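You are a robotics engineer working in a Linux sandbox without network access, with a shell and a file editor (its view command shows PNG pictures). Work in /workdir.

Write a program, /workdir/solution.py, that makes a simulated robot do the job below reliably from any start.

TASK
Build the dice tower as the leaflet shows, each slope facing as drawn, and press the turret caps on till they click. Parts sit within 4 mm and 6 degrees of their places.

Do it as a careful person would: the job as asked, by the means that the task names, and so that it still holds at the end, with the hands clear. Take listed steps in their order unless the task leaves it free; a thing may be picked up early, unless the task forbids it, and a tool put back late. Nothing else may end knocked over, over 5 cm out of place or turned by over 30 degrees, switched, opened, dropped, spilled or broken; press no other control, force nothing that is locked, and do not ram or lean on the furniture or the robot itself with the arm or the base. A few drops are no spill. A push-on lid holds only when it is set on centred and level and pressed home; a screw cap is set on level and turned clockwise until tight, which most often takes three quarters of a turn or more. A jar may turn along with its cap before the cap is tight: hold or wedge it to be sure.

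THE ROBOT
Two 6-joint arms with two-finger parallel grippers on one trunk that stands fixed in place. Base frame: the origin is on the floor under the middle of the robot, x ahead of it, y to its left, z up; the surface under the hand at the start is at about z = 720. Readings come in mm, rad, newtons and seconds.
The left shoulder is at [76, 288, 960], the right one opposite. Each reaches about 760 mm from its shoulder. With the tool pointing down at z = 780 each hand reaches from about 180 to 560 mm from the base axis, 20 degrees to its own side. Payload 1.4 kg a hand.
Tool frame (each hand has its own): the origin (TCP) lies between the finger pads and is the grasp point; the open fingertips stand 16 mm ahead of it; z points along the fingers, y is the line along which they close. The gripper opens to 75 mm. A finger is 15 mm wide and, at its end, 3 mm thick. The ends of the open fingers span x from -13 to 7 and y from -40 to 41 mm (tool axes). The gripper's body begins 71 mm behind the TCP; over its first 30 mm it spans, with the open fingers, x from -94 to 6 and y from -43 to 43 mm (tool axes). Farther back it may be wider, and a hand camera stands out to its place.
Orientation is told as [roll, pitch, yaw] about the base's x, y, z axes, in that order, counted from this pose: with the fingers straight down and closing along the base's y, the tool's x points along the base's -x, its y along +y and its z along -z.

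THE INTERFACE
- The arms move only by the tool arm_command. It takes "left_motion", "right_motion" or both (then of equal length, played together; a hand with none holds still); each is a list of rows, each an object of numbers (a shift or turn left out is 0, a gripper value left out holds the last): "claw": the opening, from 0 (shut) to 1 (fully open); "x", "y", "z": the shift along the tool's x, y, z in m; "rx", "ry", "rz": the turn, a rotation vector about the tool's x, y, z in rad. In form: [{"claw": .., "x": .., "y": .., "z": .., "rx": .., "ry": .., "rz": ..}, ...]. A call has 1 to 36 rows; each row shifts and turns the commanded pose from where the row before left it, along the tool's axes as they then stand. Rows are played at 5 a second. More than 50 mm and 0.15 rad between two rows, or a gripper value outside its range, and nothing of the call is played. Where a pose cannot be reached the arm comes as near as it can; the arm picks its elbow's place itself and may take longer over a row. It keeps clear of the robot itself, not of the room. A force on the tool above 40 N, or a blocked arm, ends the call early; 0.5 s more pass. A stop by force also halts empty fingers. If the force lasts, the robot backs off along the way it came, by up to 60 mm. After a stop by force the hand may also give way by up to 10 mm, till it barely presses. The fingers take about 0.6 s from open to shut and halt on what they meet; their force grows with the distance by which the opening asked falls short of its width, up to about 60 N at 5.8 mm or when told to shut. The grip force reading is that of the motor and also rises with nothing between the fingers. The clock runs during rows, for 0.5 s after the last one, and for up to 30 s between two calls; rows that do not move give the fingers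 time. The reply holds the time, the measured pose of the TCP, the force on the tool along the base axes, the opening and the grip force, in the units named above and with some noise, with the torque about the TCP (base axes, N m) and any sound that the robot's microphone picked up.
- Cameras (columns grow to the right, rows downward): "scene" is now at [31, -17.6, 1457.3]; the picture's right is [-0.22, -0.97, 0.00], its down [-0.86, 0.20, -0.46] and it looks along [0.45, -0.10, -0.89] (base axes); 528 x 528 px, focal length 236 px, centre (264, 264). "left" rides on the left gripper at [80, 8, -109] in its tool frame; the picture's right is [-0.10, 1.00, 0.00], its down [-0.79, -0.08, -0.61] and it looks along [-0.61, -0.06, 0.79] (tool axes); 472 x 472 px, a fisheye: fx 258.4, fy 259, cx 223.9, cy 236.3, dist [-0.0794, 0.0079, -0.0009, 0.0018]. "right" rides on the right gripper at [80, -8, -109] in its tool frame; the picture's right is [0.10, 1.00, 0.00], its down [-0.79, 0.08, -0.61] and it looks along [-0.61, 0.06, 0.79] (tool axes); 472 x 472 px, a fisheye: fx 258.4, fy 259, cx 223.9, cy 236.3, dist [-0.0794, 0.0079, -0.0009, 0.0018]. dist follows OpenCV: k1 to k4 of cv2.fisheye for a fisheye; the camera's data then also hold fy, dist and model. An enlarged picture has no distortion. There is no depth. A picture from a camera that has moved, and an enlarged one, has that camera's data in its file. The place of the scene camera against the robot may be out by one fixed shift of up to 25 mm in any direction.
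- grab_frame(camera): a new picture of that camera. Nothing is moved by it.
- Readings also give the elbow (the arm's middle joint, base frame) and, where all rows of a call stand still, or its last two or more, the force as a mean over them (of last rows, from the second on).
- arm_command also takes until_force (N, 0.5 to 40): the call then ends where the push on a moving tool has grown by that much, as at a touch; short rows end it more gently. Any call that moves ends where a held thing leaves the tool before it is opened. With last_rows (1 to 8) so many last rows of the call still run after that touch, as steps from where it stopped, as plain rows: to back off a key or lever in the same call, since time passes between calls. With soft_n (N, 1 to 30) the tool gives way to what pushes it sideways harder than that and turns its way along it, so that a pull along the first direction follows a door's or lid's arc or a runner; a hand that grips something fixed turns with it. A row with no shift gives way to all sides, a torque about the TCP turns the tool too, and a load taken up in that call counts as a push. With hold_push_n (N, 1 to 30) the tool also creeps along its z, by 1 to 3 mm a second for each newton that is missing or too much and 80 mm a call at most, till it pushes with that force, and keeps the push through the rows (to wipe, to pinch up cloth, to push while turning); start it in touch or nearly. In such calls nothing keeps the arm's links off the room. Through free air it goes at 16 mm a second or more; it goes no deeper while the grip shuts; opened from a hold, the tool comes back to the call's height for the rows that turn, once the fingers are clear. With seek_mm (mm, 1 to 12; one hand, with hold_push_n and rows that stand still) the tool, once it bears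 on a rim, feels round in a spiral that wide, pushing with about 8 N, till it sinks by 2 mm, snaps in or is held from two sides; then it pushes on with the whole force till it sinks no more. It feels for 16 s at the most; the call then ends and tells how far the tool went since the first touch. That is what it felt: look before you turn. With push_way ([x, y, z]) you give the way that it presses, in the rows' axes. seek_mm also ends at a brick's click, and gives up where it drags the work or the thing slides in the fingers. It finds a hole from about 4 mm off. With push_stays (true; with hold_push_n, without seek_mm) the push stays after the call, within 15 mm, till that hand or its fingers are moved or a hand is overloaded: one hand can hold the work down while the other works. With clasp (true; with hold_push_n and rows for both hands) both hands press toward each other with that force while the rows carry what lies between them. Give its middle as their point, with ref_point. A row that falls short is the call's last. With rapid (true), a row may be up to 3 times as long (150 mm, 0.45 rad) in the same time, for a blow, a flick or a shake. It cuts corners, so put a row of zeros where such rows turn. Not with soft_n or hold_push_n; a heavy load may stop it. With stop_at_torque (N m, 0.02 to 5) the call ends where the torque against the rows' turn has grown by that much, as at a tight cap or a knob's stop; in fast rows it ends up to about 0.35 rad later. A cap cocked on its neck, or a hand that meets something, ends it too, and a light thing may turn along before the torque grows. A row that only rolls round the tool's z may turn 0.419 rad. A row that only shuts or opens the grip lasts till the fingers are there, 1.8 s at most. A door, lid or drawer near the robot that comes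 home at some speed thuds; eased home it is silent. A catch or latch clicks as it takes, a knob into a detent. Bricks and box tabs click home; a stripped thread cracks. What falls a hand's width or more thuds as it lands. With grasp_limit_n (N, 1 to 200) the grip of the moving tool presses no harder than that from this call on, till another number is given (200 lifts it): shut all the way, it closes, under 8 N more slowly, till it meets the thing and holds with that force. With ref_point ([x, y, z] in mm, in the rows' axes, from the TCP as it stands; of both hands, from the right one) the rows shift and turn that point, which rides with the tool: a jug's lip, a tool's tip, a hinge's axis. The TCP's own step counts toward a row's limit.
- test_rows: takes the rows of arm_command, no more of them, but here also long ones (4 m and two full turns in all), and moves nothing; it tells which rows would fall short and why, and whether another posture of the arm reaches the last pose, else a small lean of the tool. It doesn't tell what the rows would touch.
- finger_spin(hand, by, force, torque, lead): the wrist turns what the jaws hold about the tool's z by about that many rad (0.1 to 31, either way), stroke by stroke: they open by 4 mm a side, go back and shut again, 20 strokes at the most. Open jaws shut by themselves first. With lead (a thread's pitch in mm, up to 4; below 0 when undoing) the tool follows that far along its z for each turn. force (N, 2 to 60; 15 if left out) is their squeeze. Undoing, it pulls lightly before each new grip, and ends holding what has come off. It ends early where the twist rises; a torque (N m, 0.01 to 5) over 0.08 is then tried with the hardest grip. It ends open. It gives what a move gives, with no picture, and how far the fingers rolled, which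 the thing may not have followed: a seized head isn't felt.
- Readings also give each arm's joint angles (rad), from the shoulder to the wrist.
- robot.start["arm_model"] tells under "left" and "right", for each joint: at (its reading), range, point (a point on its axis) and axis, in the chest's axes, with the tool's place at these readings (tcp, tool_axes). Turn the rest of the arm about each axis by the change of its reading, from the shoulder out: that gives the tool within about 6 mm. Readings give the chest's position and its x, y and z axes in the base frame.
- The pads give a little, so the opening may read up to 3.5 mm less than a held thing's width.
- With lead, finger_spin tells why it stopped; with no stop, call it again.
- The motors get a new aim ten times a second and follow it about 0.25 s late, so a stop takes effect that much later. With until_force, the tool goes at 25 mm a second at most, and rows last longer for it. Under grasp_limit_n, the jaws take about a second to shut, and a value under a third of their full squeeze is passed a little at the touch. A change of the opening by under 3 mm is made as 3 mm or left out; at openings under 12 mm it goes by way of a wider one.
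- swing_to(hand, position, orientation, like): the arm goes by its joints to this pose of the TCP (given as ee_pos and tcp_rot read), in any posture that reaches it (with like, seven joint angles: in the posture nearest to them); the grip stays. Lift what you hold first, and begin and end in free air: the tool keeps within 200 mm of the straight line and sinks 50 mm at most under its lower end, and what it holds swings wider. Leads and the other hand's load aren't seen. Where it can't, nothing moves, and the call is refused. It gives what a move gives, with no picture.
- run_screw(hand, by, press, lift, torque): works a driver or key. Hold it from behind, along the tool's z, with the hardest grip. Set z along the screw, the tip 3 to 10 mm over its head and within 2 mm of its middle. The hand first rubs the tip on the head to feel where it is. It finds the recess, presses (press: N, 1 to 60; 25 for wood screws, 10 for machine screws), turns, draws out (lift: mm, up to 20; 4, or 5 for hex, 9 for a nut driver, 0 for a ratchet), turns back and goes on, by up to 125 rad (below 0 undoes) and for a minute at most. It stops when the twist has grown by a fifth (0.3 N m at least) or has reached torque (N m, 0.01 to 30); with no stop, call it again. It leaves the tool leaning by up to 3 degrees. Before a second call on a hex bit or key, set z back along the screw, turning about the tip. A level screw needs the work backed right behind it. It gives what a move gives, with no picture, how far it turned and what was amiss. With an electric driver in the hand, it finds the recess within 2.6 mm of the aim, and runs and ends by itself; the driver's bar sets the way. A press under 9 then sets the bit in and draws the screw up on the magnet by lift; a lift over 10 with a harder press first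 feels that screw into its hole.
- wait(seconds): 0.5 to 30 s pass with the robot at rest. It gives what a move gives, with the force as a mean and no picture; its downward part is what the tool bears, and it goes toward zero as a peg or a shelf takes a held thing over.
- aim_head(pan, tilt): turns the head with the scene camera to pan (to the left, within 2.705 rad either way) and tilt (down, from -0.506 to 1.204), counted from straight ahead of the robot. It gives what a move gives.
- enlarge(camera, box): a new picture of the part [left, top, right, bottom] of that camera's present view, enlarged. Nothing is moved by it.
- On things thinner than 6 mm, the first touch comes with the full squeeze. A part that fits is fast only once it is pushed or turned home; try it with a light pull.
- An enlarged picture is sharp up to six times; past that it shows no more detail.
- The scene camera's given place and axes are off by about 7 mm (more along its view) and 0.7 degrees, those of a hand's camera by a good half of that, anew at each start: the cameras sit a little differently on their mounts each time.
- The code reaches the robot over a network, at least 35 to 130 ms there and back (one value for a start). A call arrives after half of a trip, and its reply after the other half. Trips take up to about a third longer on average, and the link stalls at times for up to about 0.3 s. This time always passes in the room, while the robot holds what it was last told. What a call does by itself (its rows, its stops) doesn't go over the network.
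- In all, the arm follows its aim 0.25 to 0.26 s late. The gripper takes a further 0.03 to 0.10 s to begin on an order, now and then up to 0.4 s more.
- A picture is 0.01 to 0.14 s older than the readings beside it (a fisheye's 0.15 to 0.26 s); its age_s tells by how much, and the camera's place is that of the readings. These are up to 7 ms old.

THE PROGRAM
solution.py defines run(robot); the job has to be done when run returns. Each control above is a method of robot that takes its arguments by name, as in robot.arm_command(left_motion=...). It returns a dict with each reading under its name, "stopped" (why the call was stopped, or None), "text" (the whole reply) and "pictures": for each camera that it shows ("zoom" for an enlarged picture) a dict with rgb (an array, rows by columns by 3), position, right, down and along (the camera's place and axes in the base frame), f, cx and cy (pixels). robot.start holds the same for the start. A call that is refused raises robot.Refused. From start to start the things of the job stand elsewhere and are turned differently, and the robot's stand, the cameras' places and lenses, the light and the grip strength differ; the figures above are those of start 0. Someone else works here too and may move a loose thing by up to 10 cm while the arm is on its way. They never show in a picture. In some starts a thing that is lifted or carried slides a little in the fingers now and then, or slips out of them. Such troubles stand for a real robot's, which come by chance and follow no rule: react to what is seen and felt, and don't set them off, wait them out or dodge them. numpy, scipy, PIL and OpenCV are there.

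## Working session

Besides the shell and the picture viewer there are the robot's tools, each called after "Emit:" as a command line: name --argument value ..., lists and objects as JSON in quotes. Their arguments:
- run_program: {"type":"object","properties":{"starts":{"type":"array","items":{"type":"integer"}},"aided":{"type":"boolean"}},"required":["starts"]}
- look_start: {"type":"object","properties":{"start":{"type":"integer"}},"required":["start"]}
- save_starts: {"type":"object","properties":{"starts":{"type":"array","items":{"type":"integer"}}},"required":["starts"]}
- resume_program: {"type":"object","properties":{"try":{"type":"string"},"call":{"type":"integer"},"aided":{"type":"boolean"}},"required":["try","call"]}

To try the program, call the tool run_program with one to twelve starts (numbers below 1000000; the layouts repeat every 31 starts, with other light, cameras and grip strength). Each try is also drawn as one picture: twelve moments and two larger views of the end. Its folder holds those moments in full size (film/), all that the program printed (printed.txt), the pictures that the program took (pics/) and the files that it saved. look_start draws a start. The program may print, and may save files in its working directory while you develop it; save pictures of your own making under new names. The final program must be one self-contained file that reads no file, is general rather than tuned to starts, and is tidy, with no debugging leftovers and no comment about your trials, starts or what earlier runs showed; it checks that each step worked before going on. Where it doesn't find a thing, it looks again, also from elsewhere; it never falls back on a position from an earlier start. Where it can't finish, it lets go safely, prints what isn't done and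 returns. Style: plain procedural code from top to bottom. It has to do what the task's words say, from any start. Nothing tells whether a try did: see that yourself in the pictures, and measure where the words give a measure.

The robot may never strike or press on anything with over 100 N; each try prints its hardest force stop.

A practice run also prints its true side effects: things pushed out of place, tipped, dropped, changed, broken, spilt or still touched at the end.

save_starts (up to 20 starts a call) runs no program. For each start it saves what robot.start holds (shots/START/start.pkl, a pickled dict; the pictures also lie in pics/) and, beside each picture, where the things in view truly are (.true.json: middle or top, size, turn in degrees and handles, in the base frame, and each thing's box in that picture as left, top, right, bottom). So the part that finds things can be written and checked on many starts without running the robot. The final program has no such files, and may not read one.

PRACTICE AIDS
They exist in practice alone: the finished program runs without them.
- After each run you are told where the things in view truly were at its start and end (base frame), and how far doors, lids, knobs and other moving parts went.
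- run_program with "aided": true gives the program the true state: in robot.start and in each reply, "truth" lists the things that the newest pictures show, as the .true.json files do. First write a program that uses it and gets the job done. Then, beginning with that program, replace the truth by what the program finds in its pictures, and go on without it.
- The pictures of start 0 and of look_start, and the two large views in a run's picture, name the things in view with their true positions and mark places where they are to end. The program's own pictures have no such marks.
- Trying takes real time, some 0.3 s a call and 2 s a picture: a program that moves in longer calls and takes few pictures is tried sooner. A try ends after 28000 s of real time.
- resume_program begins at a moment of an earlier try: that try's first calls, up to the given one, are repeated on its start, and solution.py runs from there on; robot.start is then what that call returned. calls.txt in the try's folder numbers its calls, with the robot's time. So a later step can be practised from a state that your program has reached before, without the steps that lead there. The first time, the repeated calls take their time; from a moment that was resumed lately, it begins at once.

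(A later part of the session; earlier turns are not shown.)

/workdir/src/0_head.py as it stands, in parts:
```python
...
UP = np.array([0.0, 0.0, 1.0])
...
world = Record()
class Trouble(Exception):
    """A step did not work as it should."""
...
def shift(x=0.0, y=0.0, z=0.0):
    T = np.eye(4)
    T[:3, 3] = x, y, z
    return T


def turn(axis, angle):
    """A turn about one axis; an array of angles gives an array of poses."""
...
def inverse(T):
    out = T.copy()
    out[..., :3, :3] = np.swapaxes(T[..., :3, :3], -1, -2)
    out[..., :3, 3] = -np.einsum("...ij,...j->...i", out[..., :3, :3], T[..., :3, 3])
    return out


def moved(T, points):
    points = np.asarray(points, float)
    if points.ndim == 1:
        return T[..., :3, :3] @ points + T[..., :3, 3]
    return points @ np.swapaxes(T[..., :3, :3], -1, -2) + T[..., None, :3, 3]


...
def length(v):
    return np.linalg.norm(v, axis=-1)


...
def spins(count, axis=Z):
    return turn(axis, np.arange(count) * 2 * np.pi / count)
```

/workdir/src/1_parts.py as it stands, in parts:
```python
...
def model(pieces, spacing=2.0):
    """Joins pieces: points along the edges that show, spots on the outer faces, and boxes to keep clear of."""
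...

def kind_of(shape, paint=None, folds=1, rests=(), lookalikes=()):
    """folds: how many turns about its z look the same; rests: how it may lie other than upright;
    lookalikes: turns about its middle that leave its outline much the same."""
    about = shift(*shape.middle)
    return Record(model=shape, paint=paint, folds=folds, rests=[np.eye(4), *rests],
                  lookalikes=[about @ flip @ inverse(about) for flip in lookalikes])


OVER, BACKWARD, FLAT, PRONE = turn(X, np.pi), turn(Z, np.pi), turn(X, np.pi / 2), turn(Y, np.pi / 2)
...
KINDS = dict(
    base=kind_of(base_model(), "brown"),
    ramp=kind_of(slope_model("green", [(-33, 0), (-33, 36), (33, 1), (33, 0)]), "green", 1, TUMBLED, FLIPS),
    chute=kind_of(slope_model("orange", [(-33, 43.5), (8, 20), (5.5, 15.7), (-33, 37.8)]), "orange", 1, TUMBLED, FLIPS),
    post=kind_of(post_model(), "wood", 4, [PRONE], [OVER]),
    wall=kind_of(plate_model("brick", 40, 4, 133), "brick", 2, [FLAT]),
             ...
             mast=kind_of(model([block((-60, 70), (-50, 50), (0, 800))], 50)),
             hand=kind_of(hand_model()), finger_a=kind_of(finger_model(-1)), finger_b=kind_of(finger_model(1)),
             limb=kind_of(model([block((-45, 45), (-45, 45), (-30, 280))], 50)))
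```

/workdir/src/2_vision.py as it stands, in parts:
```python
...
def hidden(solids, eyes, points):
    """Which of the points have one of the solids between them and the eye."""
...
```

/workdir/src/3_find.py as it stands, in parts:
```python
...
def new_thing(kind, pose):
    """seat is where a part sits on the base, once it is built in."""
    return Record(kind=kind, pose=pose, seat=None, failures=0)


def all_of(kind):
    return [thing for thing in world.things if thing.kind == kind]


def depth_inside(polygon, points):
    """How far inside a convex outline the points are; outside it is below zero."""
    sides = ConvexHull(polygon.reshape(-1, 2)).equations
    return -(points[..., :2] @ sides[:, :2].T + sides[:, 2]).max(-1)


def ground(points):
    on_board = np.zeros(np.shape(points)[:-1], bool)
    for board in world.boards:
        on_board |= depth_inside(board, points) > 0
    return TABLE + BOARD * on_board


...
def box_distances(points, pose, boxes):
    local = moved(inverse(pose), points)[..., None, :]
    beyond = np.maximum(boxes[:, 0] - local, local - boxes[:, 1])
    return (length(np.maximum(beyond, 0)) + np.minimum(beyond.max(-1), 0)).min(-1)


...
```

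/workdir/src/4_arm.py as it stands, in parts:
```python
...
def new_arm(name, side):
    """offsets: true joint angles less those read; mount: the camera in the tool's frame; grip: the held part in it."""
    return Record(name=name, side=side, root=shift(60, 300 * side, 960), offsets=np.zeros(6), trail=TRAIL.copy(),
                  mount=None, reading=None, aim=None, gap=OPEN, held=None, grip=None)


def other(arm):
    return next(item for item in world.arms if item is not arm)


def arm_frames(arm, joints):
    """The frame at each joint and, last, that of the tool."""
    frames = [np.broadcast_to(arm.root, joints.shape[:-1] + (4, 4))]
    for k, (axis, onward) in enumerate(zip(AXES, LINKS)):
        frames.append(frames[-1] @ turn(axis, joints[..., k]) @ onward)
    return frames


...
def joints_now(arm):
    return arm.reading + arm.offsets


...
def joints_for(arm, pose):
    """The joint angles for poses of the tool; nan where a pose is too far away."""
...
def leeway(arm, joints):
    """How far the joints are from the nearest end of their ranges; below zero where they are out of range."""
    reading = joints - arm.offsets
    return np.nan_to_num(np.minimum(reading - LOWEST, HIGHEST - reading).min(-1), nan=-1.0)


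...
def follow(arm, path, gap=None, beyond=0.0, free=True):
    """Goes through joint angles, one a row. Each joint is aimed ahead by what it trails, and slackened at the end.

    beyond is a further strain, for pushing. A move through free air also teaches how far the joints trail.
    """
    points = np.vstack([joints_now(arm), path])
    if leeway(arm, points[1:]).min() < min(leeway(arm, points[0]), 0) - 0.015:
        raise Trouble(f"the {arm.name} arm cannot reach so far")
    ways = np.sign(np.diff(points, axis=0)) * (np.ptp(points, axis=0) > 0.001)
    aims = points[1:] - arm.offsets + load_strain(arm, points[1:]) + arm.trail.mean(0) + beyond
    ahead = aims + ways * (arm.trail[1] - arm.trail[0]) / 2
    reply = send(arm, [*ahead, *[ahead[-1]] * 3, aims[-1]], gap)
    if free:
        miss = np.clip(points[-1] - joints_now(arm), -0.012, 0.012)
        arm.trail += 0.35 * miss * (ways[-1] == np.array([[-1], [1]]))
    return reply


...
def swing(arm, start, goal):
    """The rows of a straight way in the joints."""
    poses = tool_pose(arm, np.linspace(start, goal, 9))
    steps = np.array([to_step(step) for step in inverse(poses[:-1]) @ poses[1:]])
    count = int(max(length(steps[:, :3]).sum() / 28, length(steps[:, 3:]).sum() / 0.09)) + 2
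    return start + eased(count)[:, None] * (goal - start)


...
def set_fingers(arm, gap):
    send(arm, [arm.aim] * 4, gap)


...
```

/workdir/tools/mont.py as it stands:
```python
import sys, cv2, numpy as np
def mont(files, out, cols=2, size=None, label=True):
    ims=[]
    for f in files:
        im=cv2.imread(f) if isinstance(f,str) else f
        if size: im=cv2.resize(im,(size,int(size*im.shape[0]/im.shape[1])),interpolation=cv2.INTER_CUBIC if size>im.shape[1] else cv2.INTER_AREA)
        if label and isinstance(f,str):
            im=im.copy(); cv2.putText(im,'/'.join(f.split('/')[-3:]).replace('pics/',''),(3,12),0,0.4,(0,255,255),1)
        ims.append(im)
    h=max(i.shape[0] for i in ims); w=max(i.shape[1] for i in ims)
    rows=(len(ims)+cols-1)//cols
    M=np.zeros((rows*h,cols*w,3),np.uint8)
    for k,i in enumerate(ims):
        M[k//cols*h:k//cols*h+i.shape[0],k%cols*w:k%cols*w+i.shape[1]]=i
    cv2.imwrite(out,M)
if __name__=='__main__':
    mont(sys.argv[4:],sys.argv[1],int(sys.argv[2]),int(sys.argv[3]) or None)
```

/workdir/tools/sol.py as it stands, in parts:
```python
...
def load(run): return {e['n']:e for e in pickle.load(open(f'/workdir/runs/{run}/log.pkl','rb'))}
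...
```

```bash
cd /workdir && cat > src/5_room.py <<'E'


# ---------------------------------------------------------------- keeping clear

MARGIN = 28.0
LEVERS = np.array([500, 500, 420, 300, 240, 140])
FINGER = KINDS["finger_b"].model
FINGER_POINTS = np.vstack([FINGER.edges[::2], FINGER.spots[:90], FINGER.corners])
HAND_BALLS = np.array([(x, y, -86, 17) for x in np.linspace(-83, -7, 6) for y in np.linspace(-33, 33, 5)]
                      + [(-44, 0, z, 37) for z in range(-125, -200, -24)]
                      + [(x, 0, -137, 17) for x in (0, 22, 44, 66)] + [(94, 0, -126, 26)], float)


def finger_things(pose, gap):
    return [new_thing(kind, pose @ shift(0, side * gap / 2)) for kind, side in (("finger_a", -1), ("finger_b", 1))]


def arm_things(arm, joints=None):
    frames = arm_frames(arm, joints_now(arm) if joints is None else joints)
    return finger_things(frames[6], arm.gap) + [new_thing("hand", frames[6])] + [
        new_thing("limb", frames[k] @ shift(0, 0, -250)) for k in (2, 3)]


def obstacles(arm):
    return [thing for thing in world.things if thing is not arm.held] + arm_things(other(arm))


def hand_balls(gap):
    """Balls that stand for the hand, as rows of place and radius in the tool's frame."""
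    finger = np.c_[FINGER_POINTS + (0, gap / 2, 0), np.zeros(len(FINGER_POINTS))]
    return np.vstack([finger, finger * (1, -1, 1, 1), HAND_BALLS])


def distances(points, things, limit):
    """How far the points are from the nearest of the things, up to a limit."""
    least = np.full(points.shape[:-1], float(limit))
    for thing in things:
        shape = KINDS[thing.kind].model
        middle = moved(thing.pose, shape.middle)
        near = np.einsum("...i,...i->...", points - middle, points - middle) < (shape.radius + limit) ** 2
        if near.any():
            least[near] = np.minimum(least[near], box_distances(points[near], thing.pose, shape.boxes))
    return least


def clearance(arm, joints, gap, things, carried=None):
    """For each row of joint angles, how far the arm and what it carries stay from the things and the table."""
    frames, balls = arm_frames(arm, joints), hand_balls(gap)
    if carried is not None:
        shape = KINDS[carried.kind].model
        outside = moved(arm.grip, np.vstack([shape.spots[:120], shape.edges[::len(shape.edges) // 100 + 1]]))
        balls = np.vstack([balls, np.c_[outside, np.zeros(len(outside))]])
    forearm = np.array([(0, 0, z, 48.0) for z in range(-250, 51, 50)])
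    points = np.concatenate([moved(frames[6], balls[:, :3]), moved(frames[3], forearm[:, :3])], -2)
    radii = np.r_[balls[:, 3], forearm[:, 3]]
    room = points[..., 2] - ground(points)
    for some, limit in ((radii == 0, MARGIN + 5), (radii > 0, 110)):
        room[:, some] = np.minimum(room[:, some], distances(points[:, some], things, limit))
    return (room - radii).min(-1)


def span(a, b):
    return length((a - b) * LEVERS)


def route(arm, goal):
    """Joint angles to go through, so that the arm comes to the goal with room to spare."""
    start, things = joints_now(arm), obstacles(arm)
    at_ends = clearance(arm, np.array([start, goal]), arm.gap, things, arm.held) - 2

    def free(a, b):
        steps = np.linspace(a, b, int(span(a, b) / 18) + 2)
        wanted = np.minimum(np.minimum(at_ends[0] + 0.1 * span(steps, start), at_ends[1] + 0.1 * span(steps, goal)), MARGIN)
        return all((clearance(arm, steps[k::4], arm.gap, things, arm.held) >= wanted[k::4]).all()
                   for k in (2, 0, 1, 3) if k < len(steps))

    if free(start, goal):
        return [goal]
    trees = [[(0.0, [start])], [(0.0, [goal])]]
    for attempt in range(400):
        share = np.clip(world.dice.uniform(-0.3, 1.3), 0, 1)
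        via = start + share * (goal - start) + (world.dice.normal(size=6) * 30 - (0, 45, 20, 0, 0, 0)) * (1.5 + attempt / 40) / LEVERS
        via = np.clip(via, LOWEST + arm.offsets + 0.03, HIGHEST + arm.offsets - 0.03)
        if clearance(arm, via[None], arm.gap, things, arm.held)[0] < min(MARGIN, at_ends.min() + 5):
            continue
        reached = []
        for tree in trees:
            ranked = sorted(tree, key=lambda node: 0.6 * node[0] + span(node[1][-1], via))[:3]
            for cost, path in ranked:
                if free(path[-1], via):
                    tree.append((cost + span(path[-1], via) + 60, path + [via]))
                    reached.append(path)
                    break
        if len(reached) == 2:
            return reached[0][1:] + [via] + reached[1][::-1]
    raise Trouble(f"no free way for the {arm.name} arm")


def travel(arm, goal, gap=None):
    if leeway(arm, goal) < -0.015:
        raise Trouble(f"the {arm.name} arm cannot reach so far")
    stops = [joints_now(arm), *route(arm, goal)]
    follow(arm, np.vstack([swing(arm, a, b) for a, b in zip(stops, stops[1:])]))
    if gap is not None:
        set_fingers(arm, gap)


def park(arm):
    """Takes the arm out to its own side, where it hides nothing from the head."""
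    rest = np.array([0.9 * arm.side, 0.3, 1.4, 1.3, 0, 0])
    if span(joints_now(arm), rest) > 60:
        travel(arm, rest)


def viewpoints(arm, point, near, far, things, room):
    """Joint angles that bring the point before the hand's camera with room around the arm, and the camera's places."""
    count, dice = 1200, world.dice
    toward = np.arctan2(*(point - arm.root[:3, 3])[1::-1])
    sight = turn(Z, toward + dice.uniform(-1.3, 1.3, count)) @ turn(Y, dice.uniform(-1.35, -0.1, count)) @ DOWN
    eyes = point - dice.uniform(near, far, (count, 1)) * sight[:, :3, 2]
    poses = sight @ turn(Z, dice.uniform(-0.8, 0.8, count)) @ turn(Y, 0.25)
    poses[:, :3, 3] = eyes - poses[:, :3, :3] @ arm.mount[:3, 3]
    joints = joints_for(arm, poses)
    i = np.flatnonzero(leeway(arm, joints) > 0.12)[:220]
    i = i[clearance(arm, joints[i], arm.gap, things) > min(room, MARGIN)]
    i = i[(distances(moved(poses[i], HAND_BALLS[:, :3]), things, room + 40) - HAND_BALLS[:, 3]).min(-1) > room]
    return joints[i], eyes[i]


def share_in_sight(eyes, points, things):
    """For each eye, the share of the points that none of the things hide."""
    pairs = np.repeat(eyes, len(points), 0), np.tile(points, (len(eyes), 1))
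    clear = np.ones(len(pairs[0]), bool)
    for thing in things:
        clear[clear] = ~hidden(KINDS[thing.kind].model.solids, *(moved(inverse(thing.pose), ends[clear]) for ends in pairs))
    return clear.reshape(len(eyes), len(points)).mean(1)
E
cat > src/7_plan.py <<'E'


# ---------------------------------------------------------------- planning grasps

PAD = 8.0
APPROACH = 70.0
ACROSS_X, ACROSS_Y = turn(Z, np.pi / 2), np.eye(4)
SLOPE_HOLDS = ([((x, 0, z), ACROSS_Y, 58, abs(x) / 60) for x in (-20, -10, 0, 10, 20) for z in (26,)]
               + [((0, y, 28), ACROSS_X, 66, 2) for y in (-23.5, 23.5)])
PANEL_HOLDS = [((x, 0, z), ACROSS_Y, 4, abs(x) / 50 + (z - 118) / 20) for x in (-20, 0, 20) for z in (118, 123, 127)]
# Where the pads may hold each kind of part: the point, the way they close, the width there and a cost.
HOLDS = dict(
    base=[((0, 0, 120), ACROSS_Y, 53, 1)] + [((x, y, 17), ACROSS_Y, 10, abs(x - 75) / 40) for x in (80, 110, 150) for y in (-57, 57)],
    ramp=SLOPE_HOLDS, chute=SLOPE_HOLDS, wall=PANEL_HOLDS, window=PANEL_HOLDS, gate=PANEL_HOLDS,
    post=[((0, 0, z), ACROSS_Y, 18, (z - 120) / 40) for z in (120, 130, 138)],
    crown=[((0, 52, z), ACROSS_Y, 12, (z - 19) / 6) for z in (20, 22)],
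    cap=[((0, 0, z), ACROSS_Y, 22, (z - 7) / 6) for z in (7, 10.5, 12)],
    fence=[((x, 0, 24), ACROSS_Y, 6, abs(x) / 50) for x in (-20, 0, 20)])


def grasps_of(kind):
    """Every way to take a part: the tool's pose in the part's frame, the width and a cost."""
    grasps = []
    for (point, across, width, cost), tilt, flip in product(HOLDS[kind], spins(36, Y), spins(2)):
        pose = shift(*point) @ across @ tilt @ flip @ shift(0, 0, -PAD)
        balls = hand_balls(width + 2)
        if (box_distances(moved(pose, balls[:, :3]), np.eye(4), KINDS[kind].model.boxes) - balls[:, 3]).min() > 0.5:
            grasps.append(Record(pose=pose, width=width, cost=cost))
    return grasps


def place_at(pose, rise=APPROACH, aside=(0, 0), lean=1.25, cost=0.0, step=None):
    """Where a part may lie. It comes down from rise above it, which it may reach from aside; lean limits the tool."""
    return Record(pose=pose, rise=rise, aside=aside, lean=lean, cost=cost, step=step)


def openings(width):
    """A narrow and a wide opening of the fingers for a thing of this width."""
    return min(max(width + 9, 13), OPEN), min(width + 20, OPEN)


def tool_poses(kind, place, grasps):
    """The tool's poses at a place, for each turn of the part that looks the same and each grasp."""
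    return (place.pose @ spins(KINDS[kind].folds))[:, None] @ np.array([grasp.pose for grasp in grasps])


def grasp_costs(arm, kind, place, grasps):
    """How awkward each of those poses is for the arm; infinite where it cannot take them."""
    tools = tool_poses(kind, place, grasps)
    lean, askew = np.arccos(-tools[..., 2, 2].clip(-1, 1)), np.abs(tools[..., 2, 1])
    fit_for = (lean < place.lean) & (askew < 0.3)
    costs, extra = np.full(lean.shape, np.inf), 0
    for above in (shift(), shift(0, 0, APPROACH), shift(*place.aside, place.rise)):
        joints = joints_for(arm, above @ tools[fit_for])
        spare = leeway(arm, joints)
        extra = extra + np.where(spare > 0.03, 2 * np.exp(-spare / 0.09) + 0.1 * np.nan_to_num(joints[:, 4]) ** 2, np.inf)
    costs[fit_for] = extra + (1.5 * (lean / place.lean) ** 2 + 6 * askew + [grasp.cost for grasp in grasps])[fit_for]
    return costs


def room_at(arm, kind, place, tool, gap, things):
    """The least room that the open hand has at a place and on the way up from it."""
    heights = np.r_[0, 7, 15, np.arange(27, max(place.rise, APPROACH), 15), APPROACH]
    joints = joints_for(arm, np.array([shift(0, 0, height) @ tool for height in heights]))
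    if leeway(arm, joints).min() < 0 or clearance(arm, joints[heights <= APPROACH], gap, [new_thing(kind, place.pose)]).min() < 0.8:
        return -1.0
    return clearance(arm, joints, gap, things).min()


def plan_hop(part, goals, stages):
    """The first hop of the easiest way to bring a part to one of the goals, perhaps by way of other places.

    Gives the arm, the grasp, the tool's pose at the start, the place to go to and the tool's pose there.
    """
    holder = next((arm for arm in world.arms if arm.held is part), None)
    grasps = world.grasps[part.kind] + ([Record(pose=inverse(holder.grip), width=holder.gap, cost=0.0)] if holder else [])
    places = [place_at(part.pose, part.rise), *goals, *stages]
    things = [thing for thing in world.things if thing is not part]
    costs = np.array([[grasp_costs(arm, part.kind, place, grasps) for arm in world.arms] for place in places], np.float32)
    checked = np.zeros(costs.shape, bool)
    costs[0] += np.array([[[4.0 * part.failures.count(arm.name)]] for arm in world.arms])
    if holder:
        costs[0], checked[0] = np.inf, True
        costs[0, world.arms.index(holder), 0, -1] = 0
    easiest, tolls = costs.min(2), np.array([place.cost for place in places])
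    for _ in range(1500):
        onward = [np.where([place in goals for place in places], tolls, np.inf)]
        carried = []
        for _ in range(3):
            carried.append((easiest + onward[-1][:, None, None]).min(0))
            onward.append((easiest + carried[-1]).min((1, 2)) + tolls + 4)
        hops = int(np.argmin([costs_left[0] for costs_left in onward]))
        if not np.isfinite(onward[hops][0]):
            break
        visits, here = [], 0
        for left in range(hops - 1, -1, -1):
            a, g = np.unravel_index((easiest[here] + carried[left]).argmin(), easiest[here].shape)
            there = (easiest[:, a, g] + onward[left]).argmin()
            visits += [(p, a, costs[p, a, :, g].argmin(), g) for p in (here, there)]
            here = there
        tools = [tool_poses(part.kind, places[p], [grasps[g]])[s, 0] for p, _, s, g in visits]
        doubtful = [(visit, tool) for visit, tool in zip(visits, tools) if not checked[visit]]
        if not doubtful:
            return world.arms[visits[0][1]], grasps[visits[0][3]], tools[0], places[visits[1][0]], tools[1]
        for (p, a, s, g), tool in doubtful:
            room = room_at(world.arms[a], part.kind, places[p], tool, openings(grasps[g].width)[0], things)
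            costs[p, a, s, g] += np.inf if room < 1.2 else 2.5 / (room - 0.7) + max(10 - room, 0) / 10
            checked[p, a, s, g], easiest[p, a, g] = True, costs[p, a, :, g].min()
    raise Trouble(f"no way to take the {part.kind}")


def footprint(kind):
    shape = KINDS[kind].model
    return np.vstack([shape.edges[::len(shape.edges) // 60 + 1], shape.spots[:40]]) * (1, 1, 0)


def set_on_table(kind, poses):
    """Those of the poses at which an upright part stands level on the table or on a board, put at that height."""
    rim = moved(poses, footprint(kind))
    levels = np.array([ground(rim + (x, y, 0)) for x, y in product((-9, 9), (-9, 9))])
    poses = poses.copy()
    poses[:, 2, 3] = levels.max((0, 2))
    return poses[(np.ptp(levels, axis=(0, 2)) == 0) & (depth_inside(world.table, rim).min(1) > 25)]


def free_places(part, count, margin):
    """Places where a part can stand, away from all else and from the building site."""
    dice, tries = world.dice, 1500
    poses = turn(Z, dice.uniform(-np.pi, np.pi, tries))
    poses[:, :2, 3] = dice.uniform((220, -450), (600, 520), (tries, 2))
    poses = set_on_table(part.kind, poses)
    rim = moved(poses, footprint(part.kind)) + 10 * UP
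    room = distances(rim, [thing for thing in world.things if thing is not part], 100).min(1)
    if part.kind != "base":
        room = np.minimum(room, distances(rim, [new_thing("base", world.site)], 160).min(1) - 50)
    return [place_at(pose, cost=20 / spare) for pose, spare in zip(poses[room > margin][:count], room[room > margin])]
E
python3 - <<'E'
s=open('/workdir/src/3_find.py').read()
s=s.replace('''    """seat is where a part sits on the base, once it is built in."""
    return Record(kind=kind, pose=pose, seat=None, failures=0)''','''    """seat: where a part sits on the base once it is built in; rise: how far it has to be lifted to be free;
    failures: the names of the arms that have had trouble with it."""
    return Record(kind=kind, pose=pose, seat=None, rise=70.0, failures=[])''')
open('/workdir/src/3_find.py','w').write(s)
s=open('/workdir/src/0_head.py').read()
print(s[:900])
E
```

```text
"""Builds the dice tower of the leaflet.

Every part is found by fitting its edge model to the pictures. The base is set down where both
arms reach it well. Each part is then taken, lined up over its place under the eyes of both hand
cameras, lowered and checked. Lengths are in mm, angles in rad, and poses are 4 x 4 matrices.
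"""
from itertools import product
from types import SimpleNamespace as Record

import cv2
import numpy as np
from scipy.optimize import least_squares
from scipy.spatial import ConvexHull
from scipy.spatial.transform import Rotation

TABLE = 720.0
BOARD = 8.0
X, Y, Z = 0, 1, 2
UP = np.array([0.0, 0.0, 1.0])
SIGNS = (-1, 1)

world = Record()


class Trouble(Exception):
    """A step did not work as it should."""


# ---------------------------------------------------------------- poses

def shift(x=0.0, y=0.0, z=0.0):
    T = np.eye(4)
    T[:3, 3] = x, y, z
    retur
```

```bash
cd /workdir && python3 - <<'E'
s=open('src/0_head.py').read()
s=s.replace("from types import SimpleNamespace as Record\n","")
s=s.replace('''world = Record()


class Trouble(Exception):
    """A step did not work as it should."""
''','''
class Record:
    """A plain set of named values."""

    def __init__(self, **values):
        self.__dict__.update(values)


class Trouble(Exception):
    """A step did not work as it should."""


world = Record()
''')
open('src/0_head.py','w').write(s)
s=open('src/1_parts.py').read()
s+='''

def step_of(kind, seat, entries, span, within, guides=(), aside=(0, 0), lean=1.0):
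    """seat: the part's pose on the base; entries: the heights over it at which it meets what guides it; span: half
    the width of that fit; within: how exactly it has to meet; guides: the corners whose posts it fits on or between."""
    return Record(kind=kind, seat=seat, entries=entries, span=span, within=within, guides=guides, aside=aside, lean=lean)


# The leaflet's steps. The base's x runs from the tower to the tray, and an unturned slope falls along it.
CORNERS = ((45, 45), (-45, 45), (45, -45), (-45, -45))
CROSSWISE = turn(Z, np.pi / 2)
STEPS = [step_of("ramp", shift(0, 0, 20), [124], 24, 0.7),
         step_of("chute", shift(0, 0, 64) @ BACKWARD, [80], 24, 0.7),
         step_of("chute", shift(0, 0, 108), [36], 24, 0.7),
         *[step_of("post", shift(x, y, 6), [14], 12, 0.35, aside=(x / 2, y / 2)) for x, y in CORNERS],
         step_of("wall", shift(0, 45, 20), [157, 133], 40, 0.6, CORNERS[:2]),
         step_of("wall", shift(-45, 0, 20) @ CROSSWISE, [157, 133], 40, 0.6, CORNERS[1::2]),
         step_of("window", shift(0, -45, 20), [157, 133], 40, 0.6, CORNERS[2:]),
         step_of("gate", shift(45, 0, 20) @ CROSSWISE, [157, 133], 40, 0.6, CORNERS[::2]),
         step_of("crown", shift(0, 0, 153), [24], 64, 0.5, CORNERS),
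         *[step_of("cap", shift(x, y, 163), [14], 0, 0.4, [(x, y)], lean=0.3) for x, y in CORNERS],
         step_of("fence", shift(174.3, 0, 6) @ CROSSWISE, [21], 55, 0.5)]
'''
open('src/1_parts.py','w').write(s)
s=open('src/7_plan.py').read()
s=s.replace('''def openings(width)''','''def seat_place(step, base_pose):
    return place_at(base_pose @ step.seat, step.entries[0] + 25, base_pose[:2, :2] @ step.aside, step.lean, step=step)


def openings(width)''')
open('src/7_plan.py','w').write(s)
E
cat >> tools/sol.py <<'E'
def load_world(st):
    d=pickle.load(open(f'/workdir/shots/world{st}.pkl','rb')); world.__dict__.update(d); world.things=[new_thing(t.kind,t.pose) for t in d['things']]+[new_thing('mast',shift(0,0,700))]
    world.arms=[new_arm('left',1),new_arm('right',-1)]; world.dice=np.random.default_rng(0)
    for a in world.arms: a.reading=np.array([0.9*a.side,0.3,1.4,1.3,0,0]); a.mount=shift(80,8*a.side,-109)
    if not hasattr(world,'grasps'): world.grasps={k:grasps_of(k) for k in HOLDS}
E
cat > /tmp/p1.py <<'E'
import sys; sys.path.insert(0,'/workdir/tools')
from sol import *
t0=time.time(); load_world(0); print({k:len(g) for k,g in world.grasps.items()},time.time()-t0)
def dry(st,site,verbose=False):
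    load_world(st); base=all_of('base')[0]; base.pose=world.site=site; out=[]
    world.things=[t for t in world.things if t.kind not in('ramp','chute','crown','cap')]
    for step in STEPS:
        loose=[t for t in all_of(step.kind) if t.seat is None]
        part=loose[0] if loose else new_thing(step.kind,shift(340,300,728)@turn(Z,0.7))
        if not loose: world.things.append(part)
        t0=time.time()
        try:
            arm,g,a,place,b=plan_hop(part,[seat_place(step,site)],[])
            q=joints_for(arm,np.array([b,shift(*place.aside,place.rise)@b,a])); room=room_at(arm,step.kind,place,b,openings(g.width)[0],[t for t in world.things if t is not part])
            out.append('%s%2.0f/%2.0f'%(arm.name[0],leeway(arm,q).min()*100,np.degrees(np.arccos(-b[2,2]))))
            if verbose: print(step.kind,out[-1],'room %.1f'%room,q[0],moved(inverse(place.pose)@b,[0,0,8]).round(0),'%.1fs'%(time.time()-t0))
        except Trouble as e: out.append('------')
        part.pose=site@step.seat; part.seat=step.seat
    return out
dry(0,shift(370,-30,720)@turn(Z,-0.15),True)
E
python3 /tmp/p1.py
```

```text
{'base': 150, 'ramp': 504, 'chute': 504, 'wall': 466, 'window': 466, 'gate': 466, 'post': 168, 'crown': 48, 'cap': 216, 'fence': 200} 0.8459138870239258
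ramp r39/50 room 7.0 [ 0.95  0.59  2.16 -0.1   0.75  0.9 ] [-0.  0. 26.] 0.3s
chute l 5/30 room 19.0 [-0.5   0.61  1.9   0.43  0.49 -1.97] [  0. -23.  28.] 0.0s
chute l25/10 room 7.0 [-0.8   0.77  1.21  1.02 -0.11 -0.64] [ 0.  0. 26.] 0.1s
post r34/20 room 7.0 [ 0.68  0.72  1.27  0.89 -0.23 -0.71] [  0.   0. 138.] 0.4s
post r46/10 room 5.7 [ 0.88  0.65  1.45  0.89 -0.09 -0.53] [  0.   0. 120.] 0.4s
post r25/ 0 room 6.4 [0.5  0.75 1.3  1.09 0.   0.65] [  0.   0. 120.] 0.9s
post r35/40 room 5.5 [ 0.56  0.12  2.32  0.2  -0.51 -0.73] [  0.   0. 120.] 1.0s
wall r20/40 room 3.3 [0.94 0.49 1.71 0.57 0.61 0.97] [  0.  -0. 127.] 0.6s
window r24/30 room 2.9 [0.74 0.28 1.98 0.54 0.4  0.82] [  0.  -0. 123.] 1.0s
gate r16/30 room 3.5 [ 0.55  0.5   1.68  0.6  -0.39 -0.8 ] [ -0.   0. 118.] 0.6s
crown l25/10 room 11.2 [-0.7   0.61  1.32  1.06 -0.09 -0.55] [-0. 52. 20.] 0.1s
cap l 6/10 room 3.2 [-0.53  0.64  1.32  1.11  0.16 -1.96] [ 0.  0. 12.] 0.2s
cap l17/ 0 room 4.0 [-0.69  0.43  1.61  1.1  -0.   -1.85] [ 0.  0. 12.] 1.4s
cap l21/10 room 3.1 [-0.96  0.74  1.1   1.12 -0.   -0.02] [ 0.  0. 12.] 0.6s
fence r27/20 room 14.2 [ 0.44  1.22  0.79  0.94 -0.29 -0.95] [-0.  0. 24.] 0.1s
```

```bash
cd /workdir && cat > /tmp/p2.py <<'E'
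exec(open('/tmp/p1.py').read().split('dry(0,shift')[0])
for x,y,a in [(370,-30,-.15),(370,-30,-.4),(370,-30,.1),(370,-90,-.15),(370,-90,-.4),(340,-50,-.25),(400,-60,-.25),(370,20,-.15)]:
    t0=time.time(); print(x,y,a,' '.join(dry(0,shift(x,y,720)@turn(Z,a))),'%.0fs'%(time.time()-t0))
E
python3 /tmp/p2.py
```

```text
{'base': 150, 'ramp': 504, 'chute': 504, 'wall': 466, 'window': 466, 'gate': 466, 'post': 168, 'crown': 48, 'cap': 216, 'fence': 200} 1.1760244369506836
370 -30 -0.15 r39/50 l 5/30 l25/10 r34/20 r46/10 r25/ 0 r35/40 r20/40 ------ r24/30 r16/30 l25/10 l 6/10 l17/ 0 ------ l21/10 r27/20 10s
370 -30 -0.4 r39/50 l24/10 l27/10 r38/20 r40/10 r34/ 0 r17/ 0 r 7/50 ------ r 7/30 r28/30 l23/10 l 3/10 l22/ 0 ------ l27/10 r32/10 8s
370 -30 0.1 r39/50 l 5/30 l22/10 r24/20 r28/ 0 r14/10 r36/40 r19/30 ------ r14/20 r10/40 l24/10 l22/10 l19/ 0 ------ l 7/10 r17/20 9s
370 -90 -0.15 r31/50 ------ l25/20 r28/10 r34/ 0 r32/ 0 r30/40 r18/30 ------ r14/20 r15/30 l35/20 ------ l27/10 ------ ------ r48/20 8s
370 -90 -0.4 r39/50 l18/20 l25/20 r31/10 r26/ 0 r39/ 0 r14/10 r12/40 ------ r18/30 r28/30 l38/20 ------ l25/10 ------ ------ r49/10 9s
340 -50 -0.25 r39/50 l 8/30 l27/10 r30/10 r27/ 0 r38/ 0 r19/40 r14/40 ------ r19/30 r27/30 l26/10 l 9/10 l20/ 0 ------ l24/10 r47/10 8s
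400 -60 -0.25 r39/50 l11/20 l25/20 r31/20 r44/10 r23/ 0 r36/40 r19/40 ------ r23/30 r14/30 l39/20 ------ l27/10 ------ ------ r44/30 6s
370 20 -0.15 l 3/ 0 l14/20 l37/10 r36/30 r32/10 r36/10 r36/40 r22/50 ------ r14/30 r 9/30 l33/10 l27/10 l28/ 0 ------ l34/10 r36/30 11s
```

```bash
cd /workdir && python3 - <<'E'
s=open('src/1_parts.py').read()
s=s.replace('''rests=(), lookalikes=()):
    """folds: how many turns about its z look the same; rests: how it may lie other than upright;
    lookalikes: turns about its middle that leave its outline much the same."""''','''rests=(), lookalikes=(), rise=55):
    """folds: how many turns about its z look the same; rests: how it may lie other than upright; lookalikes: turns
    about its middle that leave its outline much the same; rise: how far the hand has to go up to be clear of it."""''')
s=s.replace("rests=[np.eye(4), *rests],\n","rests=[np.eye(4), *rests], rise=rise,\n")
s=s.replace('''4, [PRONE], [OVER]),''','''4, [PRONE], [OVER], 85),''')
open('src/1_parts.py','w').write(s)
s=open('src/3_find.py').read()
s=s.replace("rise=70.0, failures","rise=KINDS[kind].rise, failures")
open('src/3_find.py','w').write(s)
s=open('src/7_plan.py').read()
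s=s.replace("APPROACH = 70.0\n","")
s=s.replace("def place_at(pose, rise=APPROACH,","def place_at(pose, rise,")
s=s.replace('''    return place_at(base_pose @ step.seat, step.entries[0] + 25, base_pose''','''    rise = max(step.entries[0] + 25, KINDS[step.kind].rise)
    return place_at(base_pose @ step.seat, rise, base_pose''')
s=s.replace("min(max(width + 9, 13), OPEN), min(width + 20, OPEN)","min(max(width + 8, 13), OPEN), min(width + 20, OPEN)")
s=s.replace("for above in (shift(), shift(0, 0, APPROACH), shift(*place.aside, place.rise)):","for above in (shift(), shift(*place.aside, place.rise)):")
s=s.replace("2 * np.exp(-spare / 0.09) + 0.1 *","3 * np.exp(-spare / 0.09) + 0.15 *")
s=s.replace("np.r_[0, 7, 15, np.arange(27, max(place.rise, APPROACH), 15), APPROACH]","np.r_[0, 7, np.arange(15, place.rise, 15), place.rise]")
s=s.replace("clearance(arm, joints[heights <= APPROACH], gap,","clearance(arm, joints[:6], gap,")
s=s.replace("places[p], tool, openings(grasps[g].width)[0], things)","places[p], tool, grasps[g].width + 5, things)")
s=s.replace("[place_at(pose, cost=20 / spare)","[place_at(pose, KINDS[part.kind].rise, cost=20 / spare)")
open('src/7_plan.py','w').write(s)
E
sed -i 's/openings(g.width)\[0\]/g.width+5/' /tmp/p1.py; python3 /tmp/p1.py; python3 /tmp/p2.py
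```

```text
{'base': 150, 'ramp': 504, 'chute': 504, 'wall': 466, 'window': 466, 'gate': 466, 'post': 168, 'crown': 48, 'cap': 216, 'fence': 200} 1.2243196964263916
ramp r47/50 room 9.0 [ 1.    0.57  2.18 -0.07  0.77  0.96] [-20.   0.  26.] 0.3s
chute l 5/30 room 18.6 [-0.5   0.61  1.9   0.43  0.49 -1.97] [  0. -23.  28.] 0.0s
chute l25/10 room 5.0 [-0.8   0.77  1.21  1.02 -0.11 -0.64] [ 0.  0. 26.] 0.1s
post r13/20 room 4.0 [ 0.68  0.72  1.29  0.86 -0.23 -0.71] [  0.   0. 130.] 0.4s
post r28/10 room 5.7 [ 0.88  0.65  1.45  0.89 -0.09 -0.53] [  0.   0. 120.] 0.3s
post r27/10 room 3.6 [0.54 0.6  1.49 0.92 0.11 0.68] [  0.  -0. 130.] 0.7s
post r36/40 room 5.5 [ 0.56  0.12  2.32  0.2  -0.51 -0.73] [  0.   0. 120.] 0.9s
wall r22/40 room 3.9 [0.94 0.5  1.72 0.56 0.61 0.97] [  0.  -0. 123.] 0.5s
wall r30/30 room 2.0 [ 0.72  0.26  2.    0.47 -0.33 -0.63] [ -0.   0. 127.] 1.0s
window r26/30 room 3.4 [0.74 0.29 1.99 0.52 0.4  0.82] [  0.  -0. 118.] 0.5s
gate r16/30 room 3.5 [ 0.55  0.5   1.68  0.6  -0.39 -0.8 ] [ -0.   0. 118.] 0.5s
crown l22/10 room 11.1 [-0.7   0.61  1.32  1.06 -0.09 -0.55] [-0. 52. 20.] 0.0s
cap l 6/10 room 3.2 [-0.53  0.64  1.32  1.11  0.16 -1.96] [ 0.  0. 12.] 0.3s
cap l10/ 0 room 4.0 [-0.88  0.59  1.36  1.19  0.    0.84] [-0. -0. 12.] 0.7s
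cap l 9/10 room 3.1 [-0.98  0.74  1.1   1.17  0.12  0.74] [-0.  0. 12.] 0.3s
fence r24/20 room 14.2 [ 0.44  1.22  0.79  0.94 -0.29 -0.95] [-0.  0. 24.] 0.1s
{'base': 150, 'ramp': 504, 'chute': 504, 'wall': 466, 'window': 466, 'gate': 466, 'post': 168, 'crown': 48, 'cap': 216, 'fence': 200} 0.871833086013794
370 -30 -0.15 r47/50 l 5/30 l25/10 r13/20 r28/10 r27/10 r36/40 r22/40 r30/30 r26/30 r16/30 l22/10 l 6/10 l10/ 0 ------ l 9/10 r24/20 7s
370 -30 -0.4 r47/50 l24/10 l27/10 r20/20 r21/10 r17/ 0 r17/ 0 r 7/50 r38/30 r10/30 r28/30 l20/10 ------ l18/ 0 ------ l18/10 r30/10 6s
370 -30 0.1 r34/50 l 5/30 l22/10 r28/30 r32/10 r14/10 r36/40 r22/30 r17/30 r14/20 r10/40 l22/10 l 9/10 l10/ 0 ------ l 7/10 r17/20 7s
370 -90 -0.15 r27/50 ------ l23/20 r25/20 r17/ 0 r14/ 0 r31/40 r20/30 r26/30 r16/20 r15/30 l32/20 ------ l16/10 ------ ------ r22/10 6s
370 -90 -0.4 r47/50 l18/20 l31/20 r10/10 r35/10 r21/ 0 r14/10 r14/40 r37/30 r20/30 r28/30 l36/20 ------ l17/10 ------ ------ r46/10 6s
340 -50 -0.25 r47/50 l 8/30 l20/10 r32/20 r35/10 r21/ 0 r20/40 r16/40 r36/30 r21/30 r27/30 l23/10 l 5/10 l11/ 0 ------ l11/10 r44/10 7s
400 -60 -0.25 r47/50 l11/20 l31/20 r36/30 r26/10 r25/10 r36/40 r21/40 r30/30 r26/30 r14/30 l36/20 ------ l18/10 ------ ------ r44/30 6s
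370 20 -0.15 r47/50 l14/20 l32/10 r20/30 r35/20 r28/40 r36/40 r22/50 r29/30 r16/30 r 9/30 l31/10 l18/10 l18/ 0 ------ l23/10 r34/30 8s
```

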